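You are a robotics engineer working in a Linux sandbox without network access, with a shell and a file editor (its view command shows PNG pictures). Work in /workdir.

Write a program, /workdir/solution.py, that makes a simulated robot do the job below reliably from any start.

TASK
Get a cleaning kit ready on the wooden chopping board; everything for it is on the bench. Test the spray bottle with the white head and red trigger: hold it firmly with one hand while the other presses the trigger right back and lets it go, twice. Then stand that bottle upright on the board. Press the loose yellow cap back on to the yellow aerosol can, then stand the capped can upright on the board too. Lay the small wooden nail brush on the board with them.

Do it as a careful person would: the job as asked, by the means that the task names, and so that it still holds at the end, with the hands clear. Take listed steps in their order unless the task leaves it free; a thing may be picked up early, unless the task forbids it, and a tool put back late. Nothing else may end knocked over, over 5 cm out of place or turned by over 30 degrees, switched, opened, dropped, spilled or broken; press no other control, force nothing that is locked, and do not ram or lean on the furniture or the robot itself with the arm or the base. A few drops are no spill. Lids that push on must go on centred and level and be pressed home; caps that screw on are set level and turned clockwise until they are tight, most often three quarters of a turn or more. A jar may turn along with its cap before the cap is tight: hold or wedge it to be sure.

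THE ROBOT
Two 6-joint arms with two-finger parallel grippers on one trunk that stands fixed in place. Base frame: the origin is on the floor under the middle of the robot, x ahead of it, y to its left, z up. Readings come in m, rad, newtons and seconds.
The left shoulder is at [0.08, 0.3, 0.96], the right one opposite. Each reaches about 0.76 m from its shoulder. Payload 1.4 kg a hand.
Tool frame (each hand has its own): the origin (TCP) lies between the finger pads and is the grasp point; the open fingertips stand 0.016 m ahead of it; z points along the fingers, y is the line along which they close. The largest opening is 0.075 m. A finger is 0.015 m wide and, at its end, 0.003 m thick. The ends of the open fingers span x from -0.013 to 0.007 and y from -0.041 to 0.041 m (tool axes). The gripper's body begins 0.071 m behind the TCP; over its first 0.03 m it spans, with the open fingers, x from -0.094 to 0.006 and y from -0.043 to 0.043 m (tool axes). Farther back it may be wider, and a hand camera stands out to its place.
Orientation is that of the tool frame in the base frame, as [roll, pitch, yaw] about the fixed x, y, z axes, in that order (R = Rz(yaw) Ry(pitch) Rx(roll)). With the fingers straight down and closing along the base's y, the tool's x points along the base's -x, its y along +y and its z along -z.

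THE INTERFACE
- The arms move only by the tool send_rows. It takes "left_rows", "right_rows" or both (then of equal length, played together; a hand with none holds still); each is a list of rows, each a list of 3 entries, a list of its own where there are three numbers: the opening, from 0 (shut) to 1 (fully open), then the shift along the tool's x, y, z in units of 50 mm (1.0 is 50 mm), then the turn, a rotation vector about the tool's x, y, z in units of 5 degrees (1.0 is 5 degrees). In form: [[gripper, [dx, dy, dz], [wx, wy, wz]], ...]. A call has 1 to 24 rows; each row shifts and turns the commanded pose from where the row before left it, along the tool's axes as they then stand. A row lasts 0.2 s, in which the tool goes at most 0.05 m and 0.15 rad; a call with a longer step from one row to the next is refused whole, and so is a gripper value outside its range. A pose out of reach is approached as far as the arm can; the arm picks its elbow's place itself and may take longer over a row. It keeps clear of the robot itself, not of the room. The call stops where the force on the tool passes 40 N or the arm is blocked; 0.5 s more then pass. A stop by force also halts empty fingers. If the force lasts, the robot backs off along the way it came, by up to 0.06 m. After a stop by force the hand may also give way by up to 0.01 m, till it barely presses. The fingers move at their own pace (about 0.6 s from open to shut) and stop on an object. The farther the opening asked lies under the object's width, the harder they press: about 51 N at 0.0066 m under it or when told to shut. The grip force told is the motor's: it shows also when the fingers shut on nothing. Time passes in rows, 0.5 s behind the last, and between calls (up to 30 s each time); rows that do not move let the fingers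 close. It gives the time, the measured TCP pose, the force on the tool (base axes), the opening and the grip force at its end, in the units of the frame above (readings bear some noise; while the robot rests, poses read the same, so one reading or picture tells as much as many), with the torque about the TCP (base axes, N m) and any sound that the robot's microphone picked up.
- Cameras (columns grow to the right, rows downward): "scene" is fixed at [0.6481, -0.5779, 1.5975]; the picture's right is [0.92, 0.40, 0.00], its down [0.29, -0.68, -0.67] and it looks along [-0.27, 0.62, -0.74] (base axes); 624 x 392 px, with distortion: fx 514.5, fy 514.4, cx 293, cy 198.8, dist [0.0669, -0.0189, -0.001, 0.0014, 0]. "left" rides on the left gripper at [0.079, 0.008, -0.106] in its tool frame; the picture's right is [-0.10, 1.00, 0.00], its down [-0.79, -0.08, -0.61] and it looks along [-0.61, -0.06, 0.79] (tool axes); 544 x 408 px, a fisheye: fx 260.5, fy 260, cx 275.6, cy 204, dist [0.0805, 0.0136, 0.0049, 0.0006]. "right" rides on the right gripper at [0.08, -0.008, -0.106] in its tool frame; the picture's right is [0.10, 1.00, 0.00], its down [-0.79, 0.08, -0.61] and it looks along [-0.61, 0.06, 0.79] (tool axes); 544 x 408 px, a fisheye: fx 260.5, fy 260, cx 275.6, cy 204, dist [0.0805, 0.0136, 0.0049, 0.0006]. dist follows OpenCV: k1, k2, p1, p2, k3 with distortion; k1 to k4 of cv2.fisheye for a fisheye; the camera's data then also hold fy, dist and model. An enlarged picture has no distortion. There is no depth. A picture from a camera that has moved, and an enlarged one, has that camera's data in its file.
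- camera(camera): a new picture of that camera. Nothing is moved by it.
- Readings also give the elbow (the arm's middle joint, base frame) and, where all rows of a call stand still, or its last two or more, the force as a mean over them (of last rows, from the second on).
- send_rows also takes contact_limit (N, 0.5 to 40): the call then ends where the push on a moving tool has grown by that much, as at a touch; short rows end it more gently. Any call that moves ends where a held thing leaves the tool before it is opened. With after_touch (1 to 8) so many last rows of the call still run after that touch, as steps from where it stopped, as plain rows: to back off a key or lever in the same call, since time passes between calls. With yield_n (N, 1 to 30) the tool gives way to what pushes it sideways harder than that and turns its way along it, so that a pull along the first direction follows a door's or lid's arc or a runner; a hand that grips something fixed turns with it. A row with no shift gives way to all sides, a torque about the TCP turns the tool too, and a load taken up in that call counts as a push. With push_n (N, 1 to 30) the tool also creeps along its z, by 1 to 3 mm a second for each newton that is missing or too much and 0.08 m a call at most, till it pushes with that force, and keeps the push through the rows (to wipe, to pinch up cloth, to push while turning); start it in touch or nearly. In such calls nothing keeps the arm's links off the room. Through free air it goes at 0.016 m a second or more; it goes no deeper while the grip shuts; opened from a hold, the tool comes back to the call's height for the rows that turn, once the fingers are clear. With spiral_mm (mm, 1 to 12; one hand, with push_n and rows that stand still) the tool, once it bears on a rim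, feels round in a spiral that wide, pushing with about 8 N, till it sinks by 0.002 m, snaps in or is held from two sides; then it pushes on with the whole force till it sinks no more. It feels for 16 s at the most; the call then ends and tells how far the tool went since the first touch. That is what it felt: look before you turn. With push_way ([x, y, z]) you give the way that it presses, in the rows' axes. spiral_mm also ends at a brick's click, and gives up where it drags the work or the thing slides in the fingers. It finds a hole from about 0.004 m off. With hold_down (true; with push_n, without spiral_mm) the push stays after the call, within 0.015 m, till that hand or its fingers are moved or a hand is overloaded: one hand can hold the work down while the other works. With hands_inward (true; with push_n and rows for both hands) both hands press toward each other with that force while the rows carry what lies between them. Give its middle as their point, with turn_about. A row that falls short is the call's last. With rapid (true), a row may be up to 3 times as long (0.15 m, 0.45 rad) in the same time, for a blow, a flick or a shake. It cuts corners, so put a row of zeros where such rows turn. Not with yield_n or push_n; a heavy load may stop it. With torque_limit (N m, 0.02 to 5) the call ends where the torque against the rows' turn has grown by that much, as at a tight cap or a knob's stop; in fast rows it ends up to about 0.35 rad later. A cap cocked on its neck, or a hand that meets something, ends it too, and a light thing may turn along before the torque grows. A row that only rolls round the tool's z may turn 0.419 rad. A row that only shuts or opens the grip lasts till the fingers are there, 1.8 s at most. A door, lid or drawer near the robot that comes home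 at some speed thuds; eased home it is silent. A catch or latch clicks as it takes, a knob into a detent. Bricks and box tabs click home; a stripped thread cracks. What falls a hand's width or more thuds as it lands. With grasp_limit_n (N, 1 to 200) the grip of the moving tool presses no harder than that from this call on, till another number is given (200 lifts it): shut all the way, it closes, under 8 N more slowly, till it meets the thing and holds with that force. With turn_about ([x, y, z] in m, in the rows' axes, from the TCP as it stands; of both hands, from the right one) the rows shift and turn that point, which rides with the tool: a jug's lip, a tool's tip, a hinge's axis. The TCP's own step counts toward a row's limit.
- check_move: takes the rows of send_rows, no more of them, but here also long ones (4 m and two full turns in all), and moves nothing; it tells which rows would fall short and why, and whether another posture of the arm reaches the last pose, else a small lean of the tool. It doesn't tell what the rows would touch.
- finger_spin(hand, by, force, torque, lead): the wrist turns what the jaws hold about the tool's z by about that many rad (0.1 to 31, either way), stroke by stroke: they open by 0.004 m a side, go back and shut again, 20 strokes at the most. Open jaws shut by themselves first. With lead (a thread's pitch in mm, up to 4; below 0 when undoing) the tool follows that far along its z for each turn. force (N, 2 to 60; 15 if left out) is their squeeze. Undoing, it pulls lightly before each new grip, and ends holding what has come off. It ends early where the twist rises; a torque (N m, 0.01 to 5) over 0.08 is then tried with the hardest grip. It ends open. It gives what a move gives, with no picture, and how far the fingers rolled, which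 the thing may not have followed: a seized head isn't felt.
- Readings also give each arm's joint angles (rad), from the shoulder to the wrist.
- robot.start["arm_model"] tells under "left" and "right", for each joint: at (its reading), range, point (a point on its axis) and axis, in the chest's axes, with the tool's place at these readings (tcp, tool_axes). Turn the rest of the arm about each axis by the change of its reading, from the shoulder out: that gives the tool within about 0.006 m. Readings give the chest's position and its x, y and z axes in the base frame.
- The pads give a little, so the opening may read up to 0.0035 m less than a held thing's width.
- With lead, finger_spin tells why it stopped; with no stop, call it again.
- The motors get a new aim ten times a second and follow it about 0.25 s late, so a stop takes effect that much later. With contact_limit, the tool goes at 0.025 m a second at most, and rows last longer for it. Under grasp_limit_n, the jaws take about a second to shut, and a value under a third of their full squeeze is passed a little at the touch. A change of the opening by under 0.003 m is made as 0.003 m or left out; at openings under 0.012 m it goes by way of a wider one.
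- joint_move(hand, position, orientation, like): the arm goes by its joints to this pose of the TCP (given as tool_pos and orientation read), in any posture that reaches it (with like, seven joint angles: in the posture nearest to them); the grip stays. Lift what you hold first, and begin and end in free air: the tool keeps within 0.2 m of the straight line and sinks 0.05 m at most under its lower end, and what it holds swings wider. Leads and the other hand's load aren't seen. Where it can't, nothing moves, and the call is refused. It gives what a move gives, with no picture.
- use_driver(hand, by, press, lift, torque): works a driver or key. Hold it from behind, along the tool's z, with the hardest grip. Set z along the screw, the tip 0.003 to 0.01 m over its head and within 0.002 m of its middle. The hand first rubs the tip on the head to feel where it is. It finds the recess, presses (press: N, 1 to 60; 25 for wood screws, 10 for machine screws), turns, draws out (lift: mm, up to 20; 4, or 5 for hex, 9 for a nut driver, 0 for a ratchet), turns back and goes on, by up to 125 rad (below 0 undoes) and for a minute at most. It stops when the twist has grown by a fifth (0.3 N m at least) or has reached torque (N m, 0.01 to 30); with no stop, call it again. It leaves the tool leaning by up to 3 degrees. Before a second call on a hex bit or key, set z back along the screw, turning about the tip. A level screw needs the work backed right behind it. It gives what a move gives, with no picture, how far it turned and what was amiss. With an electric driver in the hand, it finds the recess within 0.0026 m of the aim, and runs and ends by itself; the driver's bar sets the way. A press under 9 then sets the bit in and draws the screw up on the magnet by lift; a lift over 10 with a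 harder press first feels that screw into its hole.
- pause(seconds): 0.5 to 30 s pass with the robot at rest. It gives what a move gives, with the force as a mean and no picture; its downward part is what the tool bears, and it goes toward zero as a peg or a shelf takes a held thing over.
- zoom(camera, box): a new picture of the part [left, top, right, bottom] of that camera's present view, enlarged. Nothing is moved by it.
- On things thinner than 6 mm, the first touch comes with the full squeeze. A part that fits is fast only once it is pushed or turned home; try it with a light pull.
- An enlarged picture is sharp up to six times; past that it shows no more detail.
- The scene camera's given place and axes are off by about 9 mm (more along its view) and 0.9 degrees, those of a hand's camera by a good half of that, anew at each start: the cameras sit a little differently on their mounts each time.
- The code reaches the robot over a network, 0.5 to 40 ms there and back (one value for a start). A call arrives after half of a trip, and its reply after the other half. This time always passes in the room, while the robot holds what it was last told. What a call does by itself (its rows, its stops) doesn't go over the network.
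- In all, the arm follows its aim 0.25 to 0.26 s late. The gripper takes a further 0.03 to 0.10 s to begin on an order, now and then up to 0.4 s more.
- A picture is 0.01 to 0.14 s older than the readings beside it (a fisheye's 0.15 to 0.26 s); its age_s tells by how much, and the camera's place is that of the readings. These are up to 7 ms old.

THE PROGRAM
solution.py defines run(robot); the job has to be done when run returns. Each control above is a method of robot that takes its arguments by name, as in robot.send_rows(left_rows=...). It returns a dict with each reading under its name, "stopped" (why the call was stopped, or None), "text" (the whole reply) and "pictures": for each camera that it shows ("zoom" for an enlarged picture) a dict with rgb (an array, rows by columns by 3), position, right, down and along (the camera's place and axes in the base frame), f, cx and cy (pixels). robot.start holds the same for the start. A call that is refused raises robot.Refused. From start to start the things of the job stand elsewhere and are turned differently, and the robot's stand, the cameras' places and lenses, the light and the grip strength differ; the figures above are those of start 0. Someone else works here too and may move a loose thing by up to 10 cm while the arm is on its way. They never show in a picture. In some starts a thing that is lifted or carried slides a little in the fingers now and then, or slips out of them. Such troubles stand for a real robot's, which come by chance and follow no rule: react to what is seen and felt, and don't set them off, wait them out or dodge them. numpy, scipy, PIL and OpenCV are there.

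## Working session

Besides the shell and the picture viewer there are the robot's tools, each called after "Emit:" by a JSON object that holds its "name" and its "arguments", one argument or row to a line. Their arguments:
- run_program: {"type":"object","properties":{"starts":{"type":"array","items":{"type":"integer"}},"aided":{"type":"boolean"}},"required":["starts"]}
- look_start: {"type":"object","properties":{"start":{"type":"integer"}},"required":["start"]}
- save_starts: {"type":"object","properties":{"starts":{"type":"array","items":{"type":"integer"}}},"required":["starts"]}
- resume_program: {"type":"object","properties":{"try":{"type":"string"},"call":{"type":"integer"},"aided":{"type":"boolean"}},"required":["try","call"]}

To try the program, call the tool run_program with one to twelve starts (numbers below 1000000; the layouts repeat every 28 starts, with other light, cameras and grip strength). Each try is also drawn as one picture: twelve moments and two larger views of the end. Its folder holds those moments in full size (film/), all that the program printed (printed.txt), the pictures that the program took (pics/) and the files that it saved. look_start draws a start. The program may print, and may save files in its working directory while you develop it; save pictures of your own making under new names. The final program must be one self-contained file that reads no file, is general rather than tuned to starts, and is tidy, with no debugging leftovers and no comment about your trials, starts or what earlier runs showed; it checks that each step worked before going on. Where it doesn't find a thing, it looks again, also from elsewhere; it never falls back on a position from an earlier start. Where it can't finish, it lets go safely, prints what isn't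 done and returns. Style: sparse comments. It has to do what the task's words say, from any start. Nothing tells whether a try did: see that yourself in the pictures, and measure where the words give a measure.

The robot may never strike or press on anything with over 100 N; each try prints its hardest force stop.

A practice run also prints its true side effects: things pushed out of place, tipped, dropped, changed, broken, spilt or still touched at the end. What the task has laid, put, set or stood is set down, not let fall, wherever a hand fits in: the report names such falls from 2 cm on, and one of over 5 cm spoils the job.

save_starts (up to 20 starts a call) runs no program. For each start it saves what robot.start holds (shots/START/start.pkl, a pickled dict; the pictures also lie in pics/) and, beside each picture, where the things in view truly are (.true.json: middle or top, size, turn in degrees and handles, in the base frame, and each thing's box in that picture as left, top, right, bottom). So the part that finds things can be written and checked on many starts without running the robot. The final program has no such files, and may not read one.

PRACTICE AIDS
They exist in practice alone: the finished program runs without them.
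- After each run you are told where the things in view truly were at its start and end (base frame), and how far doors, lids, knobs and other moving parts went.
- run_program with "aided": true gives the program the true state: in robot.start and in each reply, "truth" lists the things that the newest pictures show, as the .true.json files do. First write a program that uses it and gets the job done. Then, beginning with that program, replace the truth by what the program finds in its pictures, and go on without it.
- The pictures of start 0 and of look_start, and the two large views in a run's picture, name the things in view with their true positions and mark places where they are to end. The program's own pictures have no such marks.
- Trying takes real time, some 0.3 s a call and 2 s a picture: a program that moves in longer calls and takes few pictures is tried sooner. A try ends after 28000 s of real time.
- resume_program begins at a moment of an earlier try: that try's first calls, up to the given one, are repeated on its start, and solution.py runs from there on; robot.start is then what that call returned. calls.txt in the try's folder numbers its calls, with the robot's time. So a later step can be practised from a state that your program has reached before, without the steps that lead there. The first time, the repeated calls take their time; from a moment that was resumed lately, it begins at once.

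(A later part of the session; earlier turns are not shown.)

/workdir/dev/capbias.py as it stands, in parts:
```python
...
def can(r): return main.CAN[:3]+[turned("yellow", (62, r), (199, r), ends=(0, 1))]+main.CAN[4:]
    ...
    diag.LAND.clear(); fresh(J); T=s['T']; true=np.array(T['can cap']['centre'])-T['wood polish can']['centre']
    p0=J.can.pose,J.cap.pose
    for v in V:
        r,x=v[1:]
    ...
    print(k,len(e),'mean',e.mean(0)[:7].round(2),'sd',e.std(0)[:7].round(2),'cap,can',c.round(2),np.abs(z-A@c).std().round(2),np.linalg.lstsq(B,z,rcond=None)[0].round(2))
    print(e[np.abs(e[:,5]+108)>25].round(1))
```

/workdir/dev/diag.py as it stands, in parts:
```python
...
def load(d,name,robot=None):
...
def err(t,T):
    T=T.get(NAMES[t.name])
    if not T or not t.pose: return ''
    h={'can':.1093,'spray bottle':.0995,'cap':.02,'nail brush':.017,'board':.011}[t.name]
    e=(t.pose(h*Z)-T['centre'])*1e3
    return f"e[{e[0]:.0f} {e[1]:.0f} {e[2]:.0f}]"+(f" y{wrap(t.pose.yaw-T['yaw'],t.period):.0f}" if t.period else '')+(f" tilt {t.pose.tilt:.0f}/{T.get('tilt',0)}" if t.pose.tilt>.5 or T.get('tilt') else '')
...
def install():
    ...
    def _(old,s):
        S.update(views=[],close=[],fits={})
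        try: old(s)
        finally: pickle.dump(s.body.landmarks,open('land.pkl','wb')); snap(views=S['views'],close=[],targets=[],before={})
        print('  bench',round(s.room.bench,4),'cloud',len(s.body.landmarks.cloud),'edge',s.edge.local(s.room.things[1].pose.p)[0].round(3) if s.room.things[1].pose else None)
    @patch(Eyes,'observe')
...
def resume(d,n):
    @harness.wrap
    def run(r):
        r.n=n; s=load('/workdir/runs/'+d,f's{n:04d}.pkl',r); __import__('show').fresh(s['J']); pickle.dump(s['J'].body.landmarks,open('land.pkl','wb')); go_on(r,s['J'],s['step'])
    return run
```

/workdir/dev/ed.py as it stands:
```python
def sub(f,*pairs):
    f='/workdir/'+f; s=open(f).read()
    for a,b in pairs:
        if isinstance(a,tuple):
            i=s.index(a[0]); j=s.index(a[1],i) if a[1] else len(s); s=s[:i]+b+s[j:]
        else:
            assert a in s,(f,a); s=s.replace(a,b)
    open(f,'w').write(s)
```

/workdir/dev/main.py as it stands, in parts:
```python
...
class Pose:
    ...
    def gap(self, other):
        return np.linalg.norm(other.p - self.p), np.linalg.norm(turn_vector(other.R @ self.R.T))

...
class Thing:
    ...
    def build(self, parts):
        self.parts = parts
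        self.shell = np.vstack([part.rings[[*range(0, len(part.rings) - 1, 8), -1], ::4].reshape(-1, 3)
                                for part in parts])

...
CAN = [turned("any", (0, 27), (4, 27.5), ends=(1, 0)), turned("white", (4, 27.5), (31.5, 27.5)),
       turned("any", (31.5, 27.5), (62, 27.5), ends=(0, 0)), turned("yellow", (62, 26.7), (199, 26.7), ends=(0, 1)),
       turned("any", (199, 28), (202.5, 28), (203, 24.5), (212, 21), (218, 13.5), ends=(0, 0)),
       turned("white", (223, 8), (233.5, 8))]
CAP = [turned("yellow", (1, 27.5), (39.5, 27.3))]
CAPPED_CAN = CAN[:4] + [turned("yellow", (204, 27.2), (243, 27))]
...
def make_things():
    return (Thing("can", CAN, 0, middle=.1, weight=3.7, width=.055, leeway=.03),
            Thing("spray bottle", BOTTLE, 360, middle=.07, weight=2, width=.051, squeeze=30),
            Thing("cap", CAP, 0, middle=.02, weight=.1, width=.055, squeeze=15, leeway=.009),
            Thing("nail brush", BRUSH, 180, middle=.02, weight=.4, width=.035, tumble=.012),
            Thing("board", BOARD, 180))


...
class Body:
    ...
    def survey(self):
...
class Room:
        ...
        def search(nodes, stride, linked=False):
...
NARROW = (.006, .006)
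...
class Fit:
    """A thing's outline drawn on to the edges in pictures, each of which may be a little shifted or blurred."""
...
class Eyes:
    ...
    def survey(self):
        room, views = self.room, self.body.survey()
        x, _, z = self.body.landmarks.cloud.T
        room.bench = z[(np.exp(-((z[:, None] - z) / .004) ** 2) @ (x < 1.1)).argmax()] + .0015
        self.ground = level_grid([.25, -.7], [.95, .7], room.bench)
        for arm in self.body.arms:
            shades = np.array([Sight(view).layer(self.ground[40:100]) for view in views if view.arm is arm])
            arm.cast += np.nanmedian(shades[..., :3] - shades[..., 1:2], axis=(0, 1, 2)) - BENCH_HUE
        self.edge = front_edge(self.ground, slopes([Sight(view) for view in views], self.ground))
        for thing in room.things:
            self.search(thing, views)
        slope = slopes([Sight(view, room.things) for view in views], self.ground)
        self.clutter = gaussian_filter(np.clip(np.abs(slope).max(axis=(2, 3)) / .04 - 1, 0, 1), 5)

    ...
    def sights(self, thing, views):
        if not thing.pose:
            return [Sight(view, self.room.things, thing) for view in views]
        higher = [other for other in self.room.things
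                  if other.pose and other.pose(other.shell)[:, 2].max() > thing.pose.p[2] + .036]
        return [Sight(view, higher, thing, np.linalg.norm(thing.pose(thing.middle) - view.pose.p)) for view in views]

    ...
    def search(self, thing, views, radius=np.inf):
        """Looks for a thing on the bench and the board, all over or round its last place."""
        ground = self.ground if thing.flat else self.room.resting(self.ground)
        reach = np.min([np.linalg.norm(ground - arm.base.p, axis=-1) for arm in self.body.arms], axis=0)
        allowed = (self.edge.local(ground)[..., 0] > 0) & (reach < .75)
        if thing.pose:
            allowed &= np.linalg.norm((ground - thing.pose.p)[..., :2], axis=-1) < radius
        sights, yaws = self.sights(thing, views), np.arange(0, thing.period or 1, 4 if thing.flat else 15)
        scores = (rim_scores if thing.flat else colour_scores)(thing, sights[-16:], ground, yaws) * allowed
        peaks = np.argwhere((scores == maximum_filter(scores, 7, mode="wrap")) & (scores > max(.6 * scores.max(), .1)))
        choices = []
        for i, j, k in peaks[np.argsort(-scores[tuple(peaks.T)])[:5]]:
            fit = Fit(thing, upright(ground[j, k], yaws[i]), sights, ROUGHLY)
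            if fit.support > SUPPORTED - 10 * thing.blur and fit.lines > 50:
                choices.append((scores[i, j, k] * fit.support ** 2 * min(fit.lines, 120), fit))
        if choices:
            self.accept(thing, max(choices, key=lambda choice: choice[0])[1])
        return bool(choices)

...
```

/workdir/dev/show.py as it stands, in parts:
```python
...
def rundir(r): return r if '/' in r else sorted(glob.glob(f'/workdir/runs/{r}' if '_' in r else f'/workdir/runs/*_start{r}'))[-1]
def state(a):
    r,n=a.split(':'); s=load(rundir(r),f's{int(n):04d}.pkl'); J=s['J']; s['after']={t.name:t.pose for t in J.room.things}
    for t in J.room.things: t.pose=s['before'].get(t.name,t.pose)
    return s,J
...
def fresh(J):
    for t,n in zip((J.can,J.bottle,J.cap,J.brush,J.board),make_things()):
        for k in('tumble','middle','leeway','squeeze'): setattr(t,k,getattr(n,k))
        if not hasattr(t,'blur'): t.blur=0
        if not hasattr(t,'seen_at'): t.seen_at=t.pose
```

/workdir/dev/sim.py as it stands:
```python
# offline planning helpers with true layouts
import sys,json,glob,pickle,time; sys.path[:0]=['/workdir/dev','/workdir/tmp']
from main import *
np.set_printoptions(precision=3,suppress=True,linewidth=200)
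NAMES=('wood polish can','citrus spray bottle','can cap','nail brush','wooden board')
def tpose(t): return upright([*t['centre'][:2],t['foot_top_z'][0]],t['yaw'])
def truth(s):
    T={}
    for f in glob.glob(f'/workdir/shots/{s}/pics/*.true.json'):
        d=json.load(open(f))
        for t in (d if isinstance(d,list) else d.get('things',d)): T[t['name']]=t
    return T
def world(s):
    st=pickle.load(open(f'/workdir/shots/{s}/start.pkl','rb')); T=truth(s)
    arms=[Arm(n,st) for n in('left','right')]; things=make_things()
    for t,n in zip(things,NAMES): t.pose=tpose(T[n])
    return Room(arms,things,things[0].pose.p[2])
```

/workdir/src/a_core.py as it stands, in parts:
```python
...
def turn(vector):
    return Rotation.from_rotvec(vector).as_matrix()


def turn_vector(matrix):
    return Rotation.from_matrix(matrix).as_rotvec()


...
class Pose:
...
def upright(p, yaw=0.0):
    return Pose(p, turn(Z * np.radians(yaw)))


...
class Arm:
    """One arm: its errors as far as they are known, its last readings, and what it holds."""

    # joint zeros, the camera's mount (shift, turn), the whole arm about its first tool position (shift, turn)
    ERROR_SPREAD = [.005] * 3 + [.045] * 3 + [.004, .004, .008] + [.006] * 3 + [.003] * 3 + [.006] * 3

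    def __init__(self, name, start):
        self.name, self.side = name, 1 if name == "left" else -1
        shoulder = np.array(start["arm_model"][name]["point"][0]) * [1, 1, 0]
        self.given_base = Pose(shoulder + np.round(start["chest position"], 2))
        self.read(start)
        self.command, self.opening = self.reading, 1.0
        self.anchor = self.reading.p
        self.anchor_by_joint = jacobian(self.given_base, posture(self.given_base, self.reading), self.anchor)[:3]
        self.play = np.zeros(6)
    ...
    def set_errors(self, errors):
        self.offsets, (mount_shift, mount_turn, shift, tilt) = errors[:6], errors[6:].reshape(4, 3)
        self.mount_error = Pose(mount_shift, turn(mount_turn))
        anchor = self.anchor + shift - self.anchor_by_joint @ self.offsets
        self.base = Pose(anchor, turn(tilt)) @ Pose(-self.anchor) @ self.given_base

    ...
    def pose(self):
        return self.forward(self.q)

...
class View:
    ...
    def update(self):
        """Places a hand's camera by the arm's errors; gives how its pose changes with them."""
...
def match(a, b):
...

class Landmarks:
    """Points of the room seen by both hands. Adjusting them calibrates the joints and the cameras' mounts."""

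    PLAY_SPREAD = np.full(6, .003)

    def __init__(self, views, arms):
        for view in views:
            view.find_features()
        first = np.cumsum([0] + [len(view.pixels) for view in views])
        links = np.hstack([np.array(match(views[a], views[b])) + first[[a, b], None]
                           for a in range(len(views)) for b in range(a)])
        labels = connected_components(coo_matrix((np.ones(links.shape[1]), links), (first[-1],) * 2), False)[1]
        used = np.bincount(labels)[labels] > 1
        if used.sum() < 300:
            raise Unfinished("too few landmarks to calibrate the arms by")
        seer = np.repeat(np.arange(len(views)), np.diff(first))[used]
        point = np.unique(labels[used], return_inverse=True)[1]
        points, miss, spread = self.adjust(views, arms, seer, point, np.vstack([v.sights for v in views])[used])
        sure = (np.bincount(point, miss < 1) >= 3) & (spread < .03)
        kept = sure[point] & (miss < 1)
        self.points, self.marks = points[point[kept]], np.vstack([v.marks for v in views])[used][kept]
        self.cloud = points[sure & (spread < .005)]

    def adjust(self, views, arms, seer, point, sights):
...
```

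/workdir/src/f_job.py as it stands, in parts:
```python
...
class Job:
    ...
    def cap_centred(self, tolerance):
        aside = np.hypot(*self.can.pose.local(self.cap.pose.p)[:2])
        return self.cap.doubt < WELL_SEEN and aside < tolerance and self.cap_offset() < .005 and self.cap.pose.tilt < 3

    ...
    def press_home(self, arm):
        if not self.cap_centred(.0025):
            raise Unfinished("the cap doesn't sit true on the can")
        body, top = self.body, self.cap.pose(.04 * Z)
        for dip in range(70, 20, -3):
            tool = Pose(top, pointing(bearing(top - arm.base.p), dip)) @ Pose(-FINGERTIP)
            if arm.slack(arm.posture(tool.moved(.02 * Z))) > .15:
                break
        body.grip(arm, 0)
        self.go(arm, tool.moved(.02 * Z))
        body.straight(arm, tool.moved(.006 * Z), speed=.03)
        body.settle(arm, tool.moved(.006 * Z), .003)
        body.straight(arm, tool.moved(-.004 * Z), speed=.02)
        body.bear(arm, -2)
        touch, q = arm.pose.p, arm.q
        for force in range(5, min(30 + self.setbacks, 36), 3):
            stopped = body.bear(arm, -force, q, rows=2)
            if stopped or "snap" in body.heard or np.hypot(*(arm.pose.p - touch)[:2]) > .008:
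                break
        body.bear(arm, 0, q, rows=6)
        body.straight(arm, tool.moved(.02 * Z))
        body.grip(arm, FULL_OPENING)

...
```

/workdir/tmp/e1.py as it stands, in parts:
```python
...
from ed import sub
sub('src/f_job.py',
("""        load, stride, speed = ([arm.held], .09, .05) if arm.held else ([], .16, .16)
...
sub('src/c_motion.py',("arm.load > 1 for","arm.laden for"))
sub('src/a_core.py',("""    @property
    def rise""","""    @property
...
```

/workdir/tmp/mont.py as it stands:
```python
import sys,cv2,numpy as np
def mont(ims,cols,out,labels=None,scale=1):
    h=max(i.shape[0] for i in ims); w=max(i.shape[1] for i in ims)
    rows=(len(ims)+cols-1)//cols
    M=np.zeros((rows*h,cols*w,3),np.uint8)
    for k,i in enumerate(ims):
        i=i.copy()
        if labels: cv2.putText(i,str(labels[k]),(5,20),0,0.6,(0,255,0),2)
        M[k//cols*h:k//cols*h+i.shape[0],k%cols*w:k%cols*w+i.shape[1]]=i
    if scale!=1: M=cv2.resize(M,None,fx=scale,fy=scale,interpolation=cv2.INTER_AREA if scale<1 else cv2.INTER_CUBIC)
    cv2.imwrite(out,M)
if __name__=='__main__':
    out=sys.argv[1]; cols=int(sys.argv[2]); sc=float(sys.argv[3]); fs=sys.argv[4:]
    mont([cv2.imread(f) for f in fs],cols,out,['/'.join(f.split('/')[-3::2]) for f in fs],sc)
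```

View /workdir/tmp/m2.png

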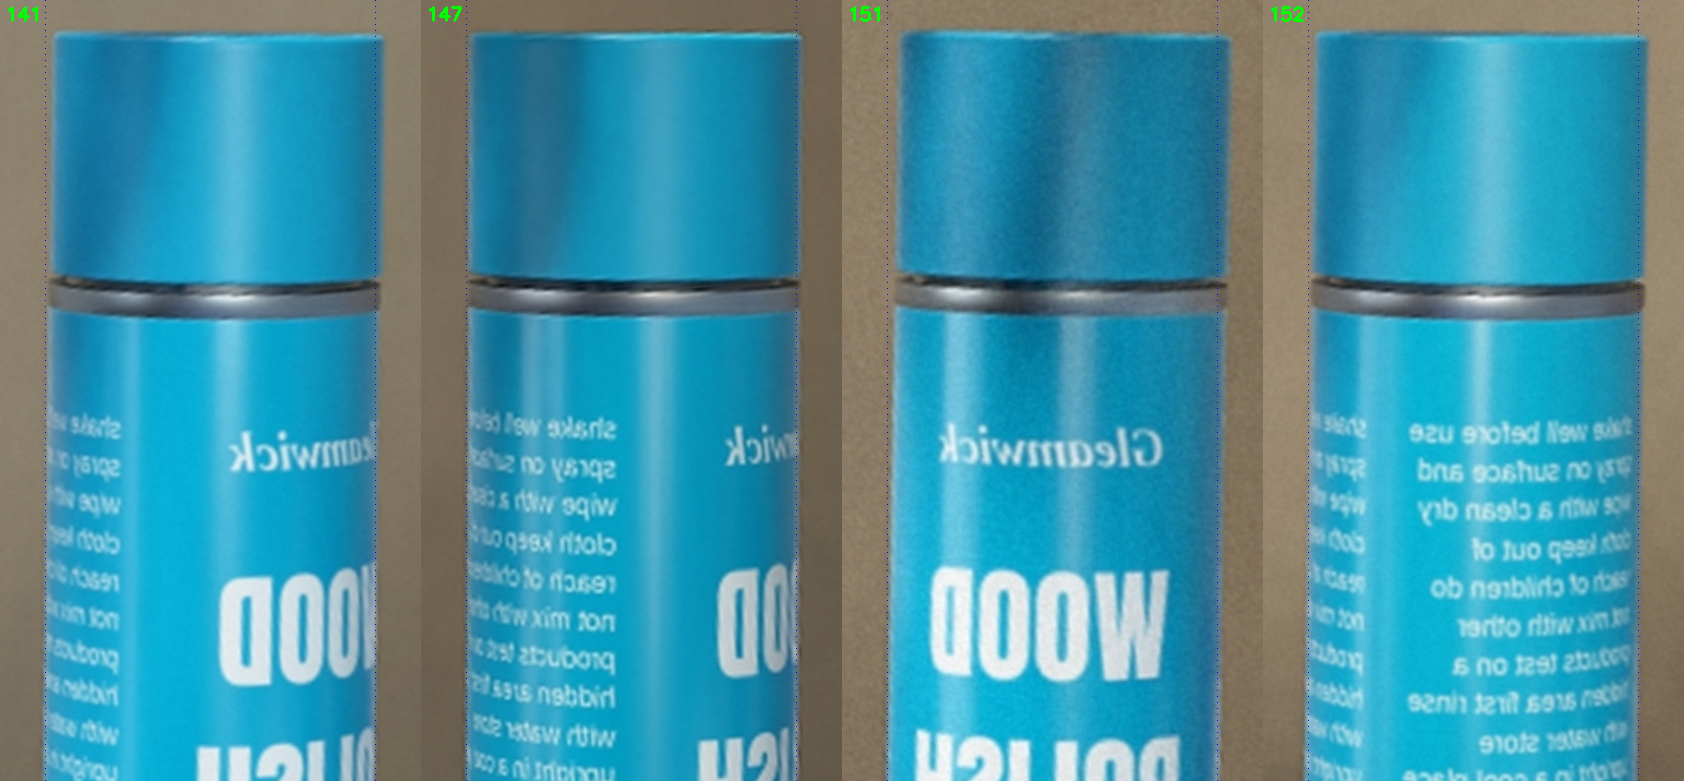

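```bash
cd /workdir && cat > tmp/v.py <<'E'
import re
from show import *
import diag
for k in range(141,153):
    d=rundir(f'049_start{k}')
    n=[int(l.split()[0]) for l in open(d+'/out.txt') if re.match(r'  \d+ seat_cap<',l)][-1]
    s,J=state(f'{d}:{n}'); v=s['close'][0]; w=s['views'][0]
    sp=[.005,.005,.002,.05,.05,.08]
    lean=lambda t,vs:np.degrees(Fit(t,t.pose,J.eyes.sights(t,vs),sp,None,NARROW).pose.R[:2,2]).round(1)
    c=J.body.landmarks.cloud; m=(abs(c[:,2]-J.room.bench)<.008)&(c[:,0]<1.1); A=np.c_[c[m,:2],np.ones(m.sum())]; z=c[m,2]; wt=np.ones(len(z))
    for _ in range(20): b=np.linalg.lstsq(A*wt[:,None],z*wt,rcond=None)[0]; wt=1/np.sqrt(1+((A@b-z)/.001)**2)
    s0=load(d,'s0033.pkl'); J0=s0['J']
    l0=np.degrees(Fit(J0.can,J0.can.pose,J0.eyes.sights(J0.can,s0['views']),sp,None,NARROW).pose.R[:2,2]).round(1)
    print(k,'zoom-vs-view',np.degrees(v.given.gap(w.given)[1]).round(2),'lean zoom',lean(J.can,[v]),'plain',lean(J.can,[w]),'right',lean(J.can,[s['close'][1]]),'survey',l0,'bench normal',np.degrees(-b[:2]).round(2),m.sum(),'base',[np.degrees(a.base.R[:2,2]).round(2) for a in J.body.arms]); diag.LAND.clear()
E
dev/py tmp/v.py
```

```text
141 zoom-vs-view 0.0 lean zoom [0.7 0.1] plain [0.1 1. ] right [-0.4  0.1] survey [0.  0.2] bench normal [0.61 0.06] 239 base [array([-0.15,  0.06]), array([ 0.15, -0.11])]
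142 zoom-vs-view 0.0 lean zoom [ 0.8 -0.1] plain [0.3 0.8] right [0.2 0.4] survey [0.4 0.1] bench normal [0.47 0.1 ] 146 base [array([-0.16, -0.02]), array([ 0.15, -0.06])]
143 zoom-vs-view 0.0 lean zoom [0.8 0.1] plain [-0.   0.8] right [ 0.3 -0.1] survey [0.2 0.2] bench normal [0.48 0.01] 205 base [array([-0.23,  0.05]), array([ 0.23, -0.02])]
144 zoom-vs-view 0.0 lean zoom [ 0.9 -0.1] plain [0.  1.1] right [1.3 0.1] survey [0.2 0.2] bench normal [ 0.75 -0.07] 182 base [array([-0.34, -0.12]), array([0.33, 0.14])]
145 zoom-vs-view 0.0 lean zoom [0.7 0.1] plain [0.1 0.8] right [ 0.3 -0.2] survey [0.2 0.1] bench normal [0.58 0.14] 181 base [array([-0.01, -0.28]), array([0.01, 0.18])]
146 zoom-vs-view 0.0 lean zoom [ 0.7 -0.1] plain [0.2 1.1] right [-0.1  0.4] survey [ 0.5 -0. ] bench normal [ 0.71 -0.05] 153 base [array([ 0.1 , -0.02]), array([-0.1 ,  0.05])]
147 zoom-vs-view 0.0 lean zoom [ 0.5 -0.3] plain [-0.2  1.1] right [ 0.3 -0.2] survey [-0.3  0.2] bench normal [0.21 0.04] 241 base [array([ 0.49, -0.02]), array([-0.46,  0.03])]
148 zoom-vs-view 0.0 lean zoom [1.  0.2] plain [0.4 1.2] right [0.3 0. ] survey [0.6 0.2] bench normal [0.96 0.03] 190 base [array([0.16, 0.08]), array([-0.16, -0.12])]
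149 zoom-vs-view 0.0 lean zoom [0.9 0.2] plain [0.1 0.9] right [-0.1  0.3] survey [0.3 0.2] bench normal [0.77 0.11] 214 base [array([0.02, 0.02]), array([-0.02, -0.13])]
150 zoom-vs-view 0.0 lean zoom [ 0.6 -0.2] plain [-0.1  0.8] right [-0.5  0.4] survey [0.2 0.3] bench normal [0.47 0.09] 150 base [array([ 0.  , -0.04]), array([ 0.  , -0.15])]
151 zoom-vs-view 0.0 lean zoom [ 1.  -0.1] plain [0.5 0.9] right [0.2 0.3] survey [0.4 0. ] bench normal [0.47 0.03] 145 base [array([-0.13,  0.05]), array([ 0.14, -0.02])]
152 zoom-vs-view 0.0 lean zoom [0.8 0.2] plain [0.4 1. ] right [-0.   0.1] survey [0.5 0.3] bench normal [0.58 0.05] 150 base [array([-0.47, -0.12]), array([ 0.47, -0.1 ])]
```

```bash
cd /workdir && cat dev/evalsurvey.py; cat dev/data.py; cat dev/two
```

```text
from show import *
import main
dirs=sys.argv[2:]
for d in dirs[int(sys.argv[1])::2]:
    s=load(d,'s0033.pkl'); J=s['J']; views=s['views']; out=[]
    for t in J.room.things: t.pose=None
    for t in J.room.things:
        log=[]; F=main.Fit
        class G(F):
            def __init__(q,*a,**k):
                F.__init__(q,*a,**k); f=sys._getframe(1).f_locals; log.append((f['scores'][f['i'],f['j'],f['k']],q))
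        main.Fit=G; ok=J.eyes.search(t,views); main.Fit=F; T=s['T'].get(NAMES[t.name])
        if not T: T=__import__('sim').truth(int(d.split('start')[1])%28)[NAMES[t.name]]
        good=lambda p: np.linalg.norm((p.p-T['centre'])[:2])<.012 and (not t.period or abs(wrap(p.yaw-T['yaw'],t.period))<10)
        out.append(('' if ok and good(t.pose) else 'BAD ')+t.name[-3:]+' '+' '.join(f"{sc:.2f}/{f.support:.2f}/{f.lines}{'*'*bool(good(f.pose))}" for sc,f in log[:3]))
    print(d[-3:],' | '.join(out))
# converts recorded runs to plain data
import sys,pickle,glob,os; sys.path[:0]=['/workdir/dev','/workdir/tmp']
import main,stub
from main import *
def P(p): return None if p is None else (p.p,p.R)
for d in sorted(glob.glob('/workdir/runs/012_*')):
    J=pickle.load(open(d+'/data.pkl','rb')); out=[]
    def V(v): return dict(png=v.png,arm=v.arm.name,pose=P(v.pose),given=P(v.given),f=v.f,centre=v.centre,fisheye=v.fisheye,dist=v.dist,size=v.size,play=v.play,readings=[(P(r),w) for a,r,w in v.readings])
    for r in J.eyes.rec:
        r=dict(r); r['views']=[V(v) for v in r['views']]; r['zooms']=[V(v) for v in r.get('zooms',[])]; r['before']=[P(p) for p in r.get('before',[])]; out.append(r)
    arms=[{k:(P(v) if isinstance(v,Pose) else v) for k,v in a.__dict__.items() if k not in('held','grasp')} for a in J.body.arms]
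    L=J.body.landmarks
    os.makedirs('/workdir/data',exist_ok=True)
    pickle.dump(dict(rec=out,arms=arms,land=L.__dict__),open('/workdir/data/'+d.split('start')[1]+'.pkl','wb'))
    print(d,len(out),[r['tag'] for r in out][-1],len(L.cloud))
#!/bin/bash
cd /workdir; dev/py -c "import main"; export OMP_NUM_THREADS=1 OPENBLAS_NUM_THREADS=1; s=$1; shift; dev/py $s 1 "$@" > tmp/o0 2>&1 & dev/py $s 0 "$@"; wait; cat tmp/o0
```

```bash
cd /workdir && cp -r src data/src_before_level && cat > tmp/e.py <<'E'
import sys; sys.path.insert(0,'/workdir/dev')
from ed import sub
sub('src/a_core.py',('''        self.points, self.marks = points[point[kept]], np.vstack([v.marks for v in views])[used][kept]
        self.cloud = points[sure & (spread < .005)]
''','''        self.bench, levelling = bench_plane(points[sure & (spread < .005)])
        self.points, self.marks = levelling(points[point[kept]]), np.vstack([v.marks for v in views])[used][kept]
        for arm in arms:
            arm.base = levelling @ arm.base
        for view in views:
            view.update()
'''),('''class Landmarks:''','''def bench_plane(cloud):
    """The height of the bench among these points, and the tilt of the whole frame that makes it level."""
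    x, y, z = (cloud[cloud[:, 0] < 1.1] - .55 * X).T
    terms = np.c_[x, y, np.ones(len(z))]
    plane = Z * z[np.exp(-((z[:, None] - z) / .004) ** 2).sum(axis=1).argmax()]
    for scale in np.geomspace(.006, .002, 12):
        weighted = terms.T * np.exp(-((terms @ plane - z) / scale) ** 2)
        plane = np.linalg.solve(weighted @ terms + np.diag([.05, .05, 0]), weighted @ z)
    middle = np.array([.55, 0, plane[2]])
    return plane[2], Pose(middle, turn(np.cross(Z, plane))) @ Pose(-middle)


class Landmarks:'''))
sub('src/e_eyes.py',('''        x, _, z = self.body.landmarks.cloud.T
        room.bench = z[(np.exp(-((z[:, None] - z) / .004) ** 2) @ (x < 1.1)).argmax()] + .0015
''','''        room.bench = self.body.landmarks.bench
'''))
sub('dev/diag.py',("'cloud',len(s.body.landmarks.cloud),",""))
E
python3 tmp/e.py; cat > dev/evallevel.py <<'E'
from show import *
import main,diag,re
R=[]
for d in sys.argv[2:][int(sys.argv[1])::2]:
    s=load(d,'s0033.pkl'); J=s['J']; views=s['views']; T=s['T']; b,lev=bench_plane(J.body.landmarks.cloud)
    tb=T['wooden board']['centre'][2]-.011; row=[*np.degrees(turn_vector(lev.R))[:2],1e3*(J.room.bench-tb),1e3*(b-tb)]
    sp=[.005,.005,.005,.05,.05,.08]
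    for on in (0,1):
        if on:
            for v in views: v.pose=lev@v.pose
            J.room.bench=b
        for t in J.room.things:
            f=Fit(t,t.pose,J.eyes.sights(t,views),sp,None,NARROW); row.append(1e3*(f.pose.p[2]-J.room.bench))
            if t in(J.can,J.board): row+=list(np.degrees(f.pose.R[:2,2]))
    R.append(row); diag.LAND.clear()
R=np.array(R)
for f in (np.mean,np.std,np.min,np.max): r=f(R,axis=0).round(2); print(f.__name__,r[:4],'\n   before',r[4:13],'\n   after ',r[13:])
E
dev/two dev/evallevel.py runs/049* runs/031* runs/023*
```

```text
mean [ 0.02 -0.53 -0.76 -1.39] 
   before [-0.23  0.13  0.1  -0.29  0.18 -2.37 -0.16  0.04  0.08] 
   after  [-0.19 -0.41  0.09  0.78  0.45 -1.55  0.52 -0.49  0.06]
std [0.09 0.15 0.82 0.61] 
   before [0.56 0.19 0.11 0.34 0.47 1.41 0.63 0.28 0.13] 
   after  [0.29 0.13 0.09 0.3  0.54 0.83 0.38 0.19 0.08]
min [-0.28 -0.81 -2.17 -2.32] 
   before [-1.27 -0.27 -0.25 -1.01 -0.6  -4.19 -1.01 -0.45 -0.25] 
   after  [-0.73 -0.63 -0.09 -0.   -0.62 -2.82 -0.03 -0.77 -0.16]
max [ 0.13 -0.23  1.29  0.36] 
   before [0.85 0.44 0.28 0.27 1.02 0.49 1.71 0.55 0.33] 
   after  [ 0.55 -0.12  0.27  1.38  1.64  0.12  1.17 -0.14  0.2 ]
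mean [ 0.01 -0.8  -1.54 -1.95] 
   before [ 0.01  0.45  0.12 -0.51  0.56 -1.48 -0.19  0.38  0.08] 
   after  [-0.48 -0.34  0.11  0.44  0.28 -0.95  0.32 -0.4   0.07]
std [0.08 0.17 1.01 0.71] 
   before [0.6  0.16 0.1  0.34 0.54 1.25 0.64 0.27 0.11] 
   after  [0.36 0.13 0.09 0.34 0.29 0.7  0.39 0.17 0.08]
min [-0.11 -1.09 -3.2  -3.05] 
   before [-1.01  0.19 -0.06 -1.05 -0.31 -4.59 -1.37 -0.04 -0.09] 
   after  [-1.05 -0.56 -0.04 -0.04 -0.19 -3.2  -0.38 -0.69 -0.06]
max [ 0.15 -0.49 -0.01 -0.75] 
   before [1.01 0.72 0.3  0.17 1.61 0.01 0.87 0.8  0.27] 
   after  [ 0.16 -0.14  0.25  0.91  0.99 -0.05  1.06 -0.04  0.23]
```

```bash
cd /workdir && cp data/src_before_level/*.py src/ && cat > tmp/e.py <<'E'
import sys; sys.path.insert(0,'/workdir/dev')
from ed import sub
sub('src/a_core.py',("turn(tilt)) @","turn(tilt - self.RAKE * Y)) @"),('''[.003] * 3 + [.006] * 3
''','''[.003] * 3 + [.006] * 3
    RAKE = .008  # both arms lean back alike, which comparing their pictures can't show
'''))
sub('src/e_eyes.py',(".argmax()] + .0015",".argmax()]"))
sub('src/b_things.py',("(62, 26.7), (199, 26.7)","(62, 27.1), (199, 27.1)"),("(1, 27.5), (39.5, 27.3)","(1, 27.4), (39.5, 27.2)"))
sub('dev/capbias.py',("    p0=J.can.pose,J.cap.pose\n","""    lev=Pose([.4,0,.887],turn(-.008*Y))@Pose([-.4,0,-.887])
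    for c in {id(c):c for c in s['close']}.values(): c.pose=lev@c.pose; c.solids=[(lev(a),b) for a,b in c.solids]
    p0=upright(lev(J.can.pose(.16*Z))-.16*Z),lev@J.cap.pose
"""),("    print(e[np.abs(e[:,5]+108)>25].round(1))\n",""))
E
python3 tmp/e.py; dev/py dev/capbias.py "[(27.1,27.4,0)]"; cat > dev/evallevel.py <<'E'
from show import *
import main,diag,re
R=[]
for d in sys.argv[2:][int(sys.argv[1])::2]:
    s=load(d,'s0033.pkl'); J=s['J']; views=s['views']; T=s['T']
    for t,n in zip(J.room.things,make_things()): t.pose=None; t.build(n.parts)
    fresh(J)
    for v in views: v.pose=v.given
    for a in J.body.arms: a.cast*=0
    def sv(): J.body.landmarks=Landmarks(views,J.body.arms); return views
    J.body.survey=sv; J.eyes.survey()
    tb=T['wooden board']['centre'][2]-.011; row=[1e3*(J.room.bench-tb)]
    sp=[.005,.005,.005,.05,.05,.08]
    for t in J.room.things:
        f=Fit(t,t.pose,J.eyes.sights(t,views),sp,None,NARROW); row.append(1e3*(f.pose.p[2]-J.room.bench))
        if t in(J.can,J.board): row+=list(np.degrees(f.pose.R[:2,2]))
    R.append(row); diag.LAND.clear(); print(d[-3:],[err(t,T) for t in J.room.things])
R=np.array(R)
for f in (np.mean,np.std,np.min,np.max): print(f.__name__,f(R,axis=0).round(2))
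E
dev/two dev/evallevel.py runs/049*
```

```text
((27.1, 27.4, 0), 'held') 40 mean [   0.27    0.14   -0.9     0.6     0.87 -103.82  -19.28] sd [ 0.68  0.44  0.52  0.07  0.02 42.25  9.23] cap,can [-0.22+0.17j  0.02+0.j  ] 0.39 [0.  -0.23j 0.03+0.01j 0.48+0.07j]
((27.1, 27.4, 0), 'free') 40 mean [   0.33    0.08   -0.54    0.81    0.89 -103.6   -19.29] sd [ 0.53  0.36  0.6   0.03  0.02 42.46  9.22] cap,can [-0.19+0.25j  0.05-0.07j] 0.3 [-0.12-0.23j  0.06-0.07j  0.5 -0.12j]
141 ['e[-0 -0 -0]', 'e[-1 0 0] y-0', 'e[-1 1 0]', 'e[0 -2 0] y1', 'e[-1 -0 -0] y-0']
143 ['e[-1 0 -1]', 'e[-1 -1 -1] y-0', 'e[-2 1 -0]', 'e[1 -2 -1] y-0', 'e[-0 -1 -0] y0']
145 ['e[-1 1 -1]', 'e[-2 -2 -1] y-0', 'e[-2 1 -1]', 'e[3 -2 -1] y-2', 'e[0 -2 -1] y-1']
147 ['e[-0 0 0]', 'e[0 1 0] y1', 'e[1 2 1]', 'e[-1 -1 0] y2', 'e[-0 -0 1] y0']
149 ['e[0 2 -0]', 'e[-0 2 0] y-1', 'e[0 2 -0]', 'e[2 0 -1] y-1', 'e[-1 1 -0] y-0']
151 ['e[1 -0 -1]', 'e[0 -1 -1] y-0', 'e[-0 0 -1]', 'e[0 -1 -1] y0', 'e[0 -1 -0] y-0']
mean [-0.38 -0.05 -0.32  0.18  0.81  0.78 -1.47  0.42 -0.33  0.13]
std [0.41 0.53 0.22 0.05 0.34 0.47 1.09 0.36 0.3  0.11]
min [-0.64 -0.85 -0.73  0.09  0.13 -0.16 -2.85 -0.11 -0.89  0.03]
max [ 0.53  0.58 -0.04  0.24  1.21  1.25  0.63  0.87  0.09  0.33]
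142 ['e[1 1 -0]', 'e[0 1 0] y0', 'e[0 2 0]', 'e[0 -0 -0] y1', 'e[-0 0 0] y0']
144 ['e[0 1 -2]', 'e[0 2 -1] y0', 'e[1 2 -1]', 'e[0 -1 -1] y0', 'e[-0 0 -1] y1']
146 ['e[0 -0 -2]', 'e[-0 0 -1] y-0', 'e[-0 1 -1]', 'e[-2 0 -1] y1', 'e[-1 0 -1] y0']
148 ['e[-0 1 -3]', 'e[-1 -0 -3] y1', 'e[-2 1 -3]', 'e[-0 -3 -3] y0', 'e[-1 -1 -3] y0']
150 ['e[-0 1 -1]', 'e[-0 0 -1] y-0', 'e[-0 1 -1]', 'e[0 -1 -1] y-0', 'e[-0 -0 -1] y-1']
152 ['e[0 1 -1]', 'e[-0 0 -2] y-0', 'e[0 1 -2]', 'e[-1 -2 -2] y-0', 'e[-0 -0 -2] y0']
mean [-1.22  0.15 -0.06  0.19  0.76  0.76 -0.78  0.48 -0.16  0.13]
std [1.04 0.44 0.14 0.1  0.33 0.43 1.16 0.45 0.18 0.1 ]
min [-2.85 -0.31 -0.26  0.    0.3  -0.04 -3.22 -0.32 -0.37  0.  ]
max [0.43 1.02 0.1  0.3  1.29 1.26 0.27 1.03 0.14 0.27]
```

```bash
cd /workdir && cat > tmp/e.py <<'E'
import sys; sys.path.insert(0,'/workdir/dev')
from ed import sub
sub('src/a_core.py',("RAKE = .008","RAKE = .007"))
sub('src/f_job.py',("self.cap_centred(.0025)","self.cap_centred(.0017 + .0002 * self.setbacks)"))
E
python3 tmp/e.py; dev/py -c "import main"; cat > solution.py <<'E'
import sys; sys.path.insert(0,'/workdir/dev')
import diag
run=diag.resume('049_start143',226)
E
for k in 142 146 149; do echo "#### $k"; grep -B3 -A3 "Trying" runs/049_start$k/out.txt | cut -c1-150; done
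```

```text
#### 142
  282 take<put_on_board: | CAN* s0.77 n223 d2.2 m2 e[2 3 1] tilt 1/1  (tle 0.59/251 ush 0.00/0 ard 0.61/33)
  286 put_on_board: | BOARD s0.89 n173 d2.7 m0 e[1 1 -0] y1  (tle 0.59/288 ush 0.72/74)
  295 go<set_down<put_on_board: | CAN* s0.76 n210 d2.0 m40 e[2 2 -1] tilt 2/2  (tle 0.58/288 ush 0.62/74 ard 0.83/168)
Trying again: the can has moved.
  306 take<put_on_board: | CAN s0.85 n413 d1.9 m4 e[2 2 -1]  (tle 0.61/311 ush 0.00/0 ard 0.81/73)
  308 take<put_on_board: | CAN s0.56 n116 d1.7 m0 e[2 2 -2]  (tle 0.00/0 ush 0.00/0 ard 0.00/0)
  314 take<put_on_board: | CAN* s0.62 n221 d2.0 m40 e[8 1 2] tilt 1/0  (tle 0.56/272 ush 0.00/0 ard 0.67/43)
Trying again: the can has moved.
  325 take<put_on_board: | CAN s0.80 n424 d1.6 m6 e[3 2 -1]  (tle 0.58/578 ush 0.37/33 ard 0.79/129)
  327 take<put_on_board: | CAN s0.60 n113 d1.6 m1 e[4 3 -1]  (tle 0.54/306 ush 0.44/17 ard 0.77/65)
  334 take<put_on_board: | CAN* s0.64 n278 d2.5 m2 e[3 2 1] tilt 1/0  (tle 0.59/569 ush 0.30/25 ard 0.83/113)
#### 146
  348 take<put_on_board: | NAIL BRUSH s0.83 n101 d2.2 m1 e[-2 -0 -1] y0  (can 0.66/347 tle 0.54/344 ard 0.86/270)
      search nail brush (0.14,) False  e[-78 -8 -1] y-2
  353 take<put_on_board: | NAIL BRUSH s-0.10 n74 dinf m0 e[-78 -8 -1] y-2  (can 0.76/136 tle 0.40/29 ard 0.70/109)
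Trying again: the fingers missed the nail brush.
      search nail brush (0.14,) True [ 0.075  0.007 -0.   ] e[-2 -1 -1] y2
  364 look_for_missing<recover: | NAIL BRUSH s0.09 n128 d6.9 m76 e[-2 -1 -1] y2  (can 0.69/493 tle 0.63/522 ard 0.86/254)
      search nail brush (0.14,) True [0. 0. 0.] e[-2 -1 -1] y2
#### 149
  102 take<test_bottle: | SPRAY BOTTLE s0.75 n546 d1.5 m1 e[1 3 -1] y-1  (can 0.56/123 cap 0.67/65 ush 0.00/0 ard 0.89/140)
  107 take<test_bottle: | SPRAY BOTTLE s0.58 n163 d1.5 m1 e[-0 3 -1] y-0  (can 0.00/0 cap 0.00/0 ush 0.00/0 ard 0.60/24)
   !! 111 ['stopped in row 2 (right hand): the held thing left the tool; the commanded pose is now the measured one']
Trying again: the spray bottle slipped out of the fingers.
  120 look_for_missing<recover: | SPRAY BOTTLE s0.69 n584 d1.7 m12 e[2 2 -0] y-2  (can 0.62/395 cap 0.81/105 ush 0.66/74 ard 0.87/288)
  124 go<take<test_bottle:  (can 0.76/208 tle 0.67/543 cap 0.70/62 ush 0.00/0 ard 0.88/177)
  128 take<test_bottle: | SPRAY BOTTLE s0.76 n548 d1.5 m2 e[1 2 -0] y-1  (can 0.53/135 cap 0.72/76 ush 0.00/0 ard 0.90/142)
--
  269 take<put_on_board: | CAN s0.89 n408 d1.8 m2 e[1 3 0]  (tle 0.66/278 ush 0.00/0 ard 0.79/61)
  272 take<put_on_board: | CAN s0.57 n114 d1.6 m1 e[0 3 -0]  (tle 0.00/0 ush 0.00/0 ard 0.00/0)
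  280 take<put_on_board: | CAN* s0.81 n214 d1.9 m41 e[1 3 -0] tilt 1/0  (tle 0.66/264 ush 0.00/0 ard 0.69/48)
Trying again: the can has moved.
  290 take<put_on_board: | CAN s0.90 n406 d1.8 m3 e[1 3 -0]  (tle 0.70/285 ush 0.00/0 ard 0.79/63)
  292 take<put_on_board: | CAN s0.57 n113 d1.6 m1 e[0 3 -1]  (tle 0.00/0 ush 0.00/0 ard 0.00/0)
  300 take<put_on_board: | CAN* s0.71 n220 d2.2 m1 e[0 3 2] tilt 1/0  (tle 0.68/271 ush 0.00/0 ard 0.70/49)
--
  373 take<put_on_board: | NAIL BRUSH* s0.80 n63 d2.2 m4 e[2 1 1] y1 tilt 2/1  (can 0.79/404 tle 0.61/258 ard 0.69/284)
  377 put_on_board: | BOARD s0.75 n287 d1.9 m0 e[0 2 -0] y-0  (can 0.79/406 tle 0.59/299)
   !! 378 ['stopped in row 6 (left hand): the held thing left the tool; the commanded pose is now the measured one']
Trying again: the nail brush slipped out of the fingers.
      search nail brush (0.14,) True [-0.001  0.016  0.   ] e[2 -3 -1] y-2
  388 look_for_missing<recover: | NAIL BRUSH s0.14 n137 d0.0 m16 e[2 -3 -1] y-2  (can 0.71/445 tle 0.75/401 ard 0.80/318)
  392 go<take<put_on_board:  (can 0.74/284 tle 0.66/158 ard 0.83/317)
      search nail brush (0.14,) True [-0.002  0.001 -0.   ] e[0 -2 -1] y3
  397 take<put_on_board: | NAIL BRUSH s0.73 n131 d0.0 m2 e[0 -2 -1] y3  (can 0.77/463 tle 0.67/144 ard 0.86/308)
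Trying again: the nail brush has moved.
      search nail brush (0.14,) True [-0.     0.002 -0.   ] e[-0 -0 -1] y-1
  403 take<put_on_board: | NAIL BRUSH s0.80 n131 d0.0 m2 e[-0 -0 -1] y-1  (can 0.78/494 tle 0.63/185 ard 0.82/310)
Trying again: the nail brush has moved.
      search nail brush (0.14,) True [-0.001 -0.002  0.   ] e[-1 -2 -1] y4
  409 take<put_on_board: | NAIL BRUSH s0.75 n133 d0.0 m2 e[-1 -2 -1] y4  (can 0.76/467 tle 0.59/155 ard 0.86/307)
Trying again: the nail brush has moved.
      search nail brush (0.14,) True [ 0.002  0.002 -0.   ] e[1 0 -1] y-0
  415 take<put_on_board: | NAIL BRUSH s0.71 n130 d0.0 m2 e[1 0 -1] y-0  (can 0.75/404 tle 0.52/362 ard 0.86/286)
Trying again: the nail brush has moved.
      search nail brush (0.14,) False  e[1 0 -1] y-0
  421 take<put_on_board: | NAIL BRUSH s0.75 n133 dinf m0 e[1 0 -1] y-0  (can 0.75/408 tle 0.55/128 ard 0.87/314)
  429 take<put_on_board: | NAIL BRUSH* s0.83 n69 d0.0 m0 e[-2 1 -1] y1 tilt 0/3  (can 0.77/407 tle 0.61/185 ard 0.83/265)
--
  438 set_down<put_on_board: | NAIL BRUSH* s0.78 n54 d0.0 m0 e[-3 -1 -1] y1 tilt 0/2  (can 0.77/369 tle 0.62/234 ard 0.78/229)
      search nail brush (0.14,) True [ 0.003 -0.008  0.   ] e[1 -8 -1] y14
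  448 set_down<put_on_board: | NAIL BRUSH s0.73 n126 d0.0 m9 e[1 -8 -1] y14  (can 0.76/455 tle 0.57/220 ard 0.81/270)
Trying again: the nail brush has moved.
== check the kit with the hands clear 448 391.6
  454 check_kit: | BOARD s0.94 n306 d1.8 m0 e[-0 2 -0] y-0  (can 0.72/487 tle 0.59/454)
DONE 454 395.6
```

Emit:
{"name": "resume_program", "arguments": {
  "try": "049_start143",
  "call": 226,
  "aided": true
}}

```text
start 143: the program ran to its end; ended at 350 s after 184 calls; force stops 0; side effects: none; picture: runs/050_start143/film.png
truly, at the start (base frame, m): citrus spray bottle middle [0.636, -0.142, 0.957], turned 5.0 degrees; citrus spray trigger middle [0.62, -0.144, 1.055], turned to -0.0 degrees (shut 0.0, open 19.0); board top [0.555, 0.078, 0.879], turned -97.0 degrees; wood polish can middle [0.53, -0.136, 0.967], turned 135.0 degrees; nail brush middle [0.58, 0.283, 0.874], turned 166.0 degrees; can cap middle [0.558, -0.23, 0.877], turned -85.0 degrees; wooden board middle [0.555, 0.078, 0.868], turned -97.0 degrees; bench left drawer middle [0.631, 0.334, 0.732], slid to 0.0 (shut 0.0, open 0.32); wood polish button middle [0.53, -0.136, 1.085], slid to -0.0 (shut 0.0, open 0.003); spray head middle [0.648, -0.141, 0.987], turned 5.0 degrees; wooden spoon middle [0.656, -0.542, 0.865], turned -85.0 degrees; bench middle drawer middle [0.671, -0.114, 0.732], slid to 0.0 (shut 0.0, open 0.32); dinner plate middle [0.818, 0.225, 0.87], turned -85.0 degrees; bench right drawer middle [0.711, -0.562, 0.732], slid to 0.0 (shut 0.0, open 0.32); lot card middle [0.835, -0.361, 0.857], turned -96.0 degrees
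truly, at the end (base frame, m): citrus spray bottle middle [0.533, 0.063, 0.979], turned 17.0 degrees; citrus spray trigger middle [0.517, 0.058, 1.077], turned to -0.0 degrees (shut 0.0, open 19.0); board top [0.555, 0.078, 0.879], turned -97.0 degrees; wood polish can middle [0.582, -0.002, 0.989], turned -169.0 degrees; nail brush middle [0.566, 0.17, 0.896], turned 172.0 degrees; spray head middle [0.544, 0.066, 1.009], turned 17.0 degrees; can cap middle [0.582, -0.002, 1.103], turned -22.0 degrees; wooden board middle [0.555, 0.078, 0.868], turned -97.0 degrees
truly, parts that move: citrus spray trigger turns from 0 (shut) to 19 (open) degrees: -0 at the start, -0 to 19 on the way, -0 at the end; bench left drawer slides from 0 (shut) to 320 (open) mm: 0 at the start, 0 to 0 on the way, 0 at the end; wood polish button slides from 0 (shut) to 3 (open) mm: -0 at the start, -0 to -0 on the way, -0 at the end; bench middle drawer slides from 0 (shut) to 320 (open) mm: 0 at the start, 0 to 0 on the way, 0 at the end; bench right drawer slides from 0 (shut) to 320 (open) mm: 0 at the start, 0 to 0 on the way, 0 at the end
he hands clear 404 346.1
  410 check_kit: | BOARD s0.91 n320 d1.9 m1 e[-0 -0 -1] y0  (can 0.65/257 tle 0.67/578 ush 0.65/100)
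DONE 410 350.3
real 281
```

```bash
cd /workdir && cat > tmp/e.py <<'E'
import sys; sys.path.insert(0,'/workdir/dev')
from ed import sub
sub('src/e_eyes.py',('''        if thing.pose:
            allowed &= np.linalg.norm((ground - thing.pose.p)[..., :2], axis=-1) < radius
        sights, yaws = self.sights(thing, views), np.arange(0, thing.period or 1, 4 if thing.flat else 15)
''','''        sights, yaws = self.sights(thing, views), np.arange(0., thing.period or 1, 4 if thing.flat else 15)
        if thing.pose:
            allowed &= np.linalg.norm((ground - thing.pose.p)[..., :2], axis=-1) < radius
            yaws += thing.pose.yaw - thing.period / 2
'''))
E
python3 tmp/e.py; dev/py -c "import main"; cat > tmp/v.py <<'E'
from show import *
for a in ['049_start149:%d'%n for n in (388,397,403,409,415,421,448)]+['049_start146:364','048_start135:399','048_start135:408']:
    s,J=state(a); t=J.brush; b=t.pose; r=J.eyes.search(t,s['views'],.14); print(a,r,err(t,s['T']),np.round(b.gap(t.pose),3))
E
dev/py tmp/v.py; grep -B2 -A3 Trying runs/049_start150/out.txt | cut -c1-150; python3 -m pyflakes dev/main.py 2>&1 | head; awk 'length>120{print FILENAME": "FNR": "length}' src/*.py
```

```text
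049_start149:388 True e[2 -3 -1] y-2 [0.016 0.045]
049_start149:397 True e[-0 -2 -1] y9 [0.002 0.188]
049_start149:403 True e[-0 -0 -1] y-1 [0.002 0.067]
049_start149:409 True e[-1 -2 -1] y4 [0.002 0.087]
049_start149:415 True e[1 0 -1] y-0 [0.002 0.076]
049_start149:421 True e[3 3 -1] y7 [0.003 0.119]
049_start149:448 True e[1 -7 -1] y14 [0.008 0.221]
049_start146:364 True e[-3 -1 -1] y2 [0.076 0.076]
048_start135:399 True e[1 2 -1] y11 [0.004 0.133]
048_start135:408 True e[2 -2 -1] y1 [0.005 0.176]
      search nail brush (0.14,) True [ 0.005 -0.062  0.   ] e[0 -4 -1] y12
  329 take<put_on_board: | NAIL BRUSH s0.06 n146 d5.9 m62 e[0 -4 -1] y12  (can 0.73/483 tle 0.60/146 ard 0.75/297)
Trying again: the nail brush has moved.
  335 look_for_missing<recover: | NAIL BRUSH s0.53 n145 d2.2 m2 e[1 -2 -1] y0  (can 0.65/394 tle 0.59/347 ard 0.78/319)
  339 go<take<put_on_board:  (can 0.68/419 tle 0.60/153 ush 0.55/148 ard 0.66/318)
  344 take<put_on_board: | NAIL BRUSH s0.62 n143 d2.0 m1 e[1 -1 -0] y0  (can 0.76/476 tle 0.62/161 ard 0.56/316)
python3.13: No module named pyflakes
src/b_things.py: 117: 121
src/e_eyes.py: 102: 121
src/e_eyes.py: 225: 123
src/e_eyes.py: 227: 122
```

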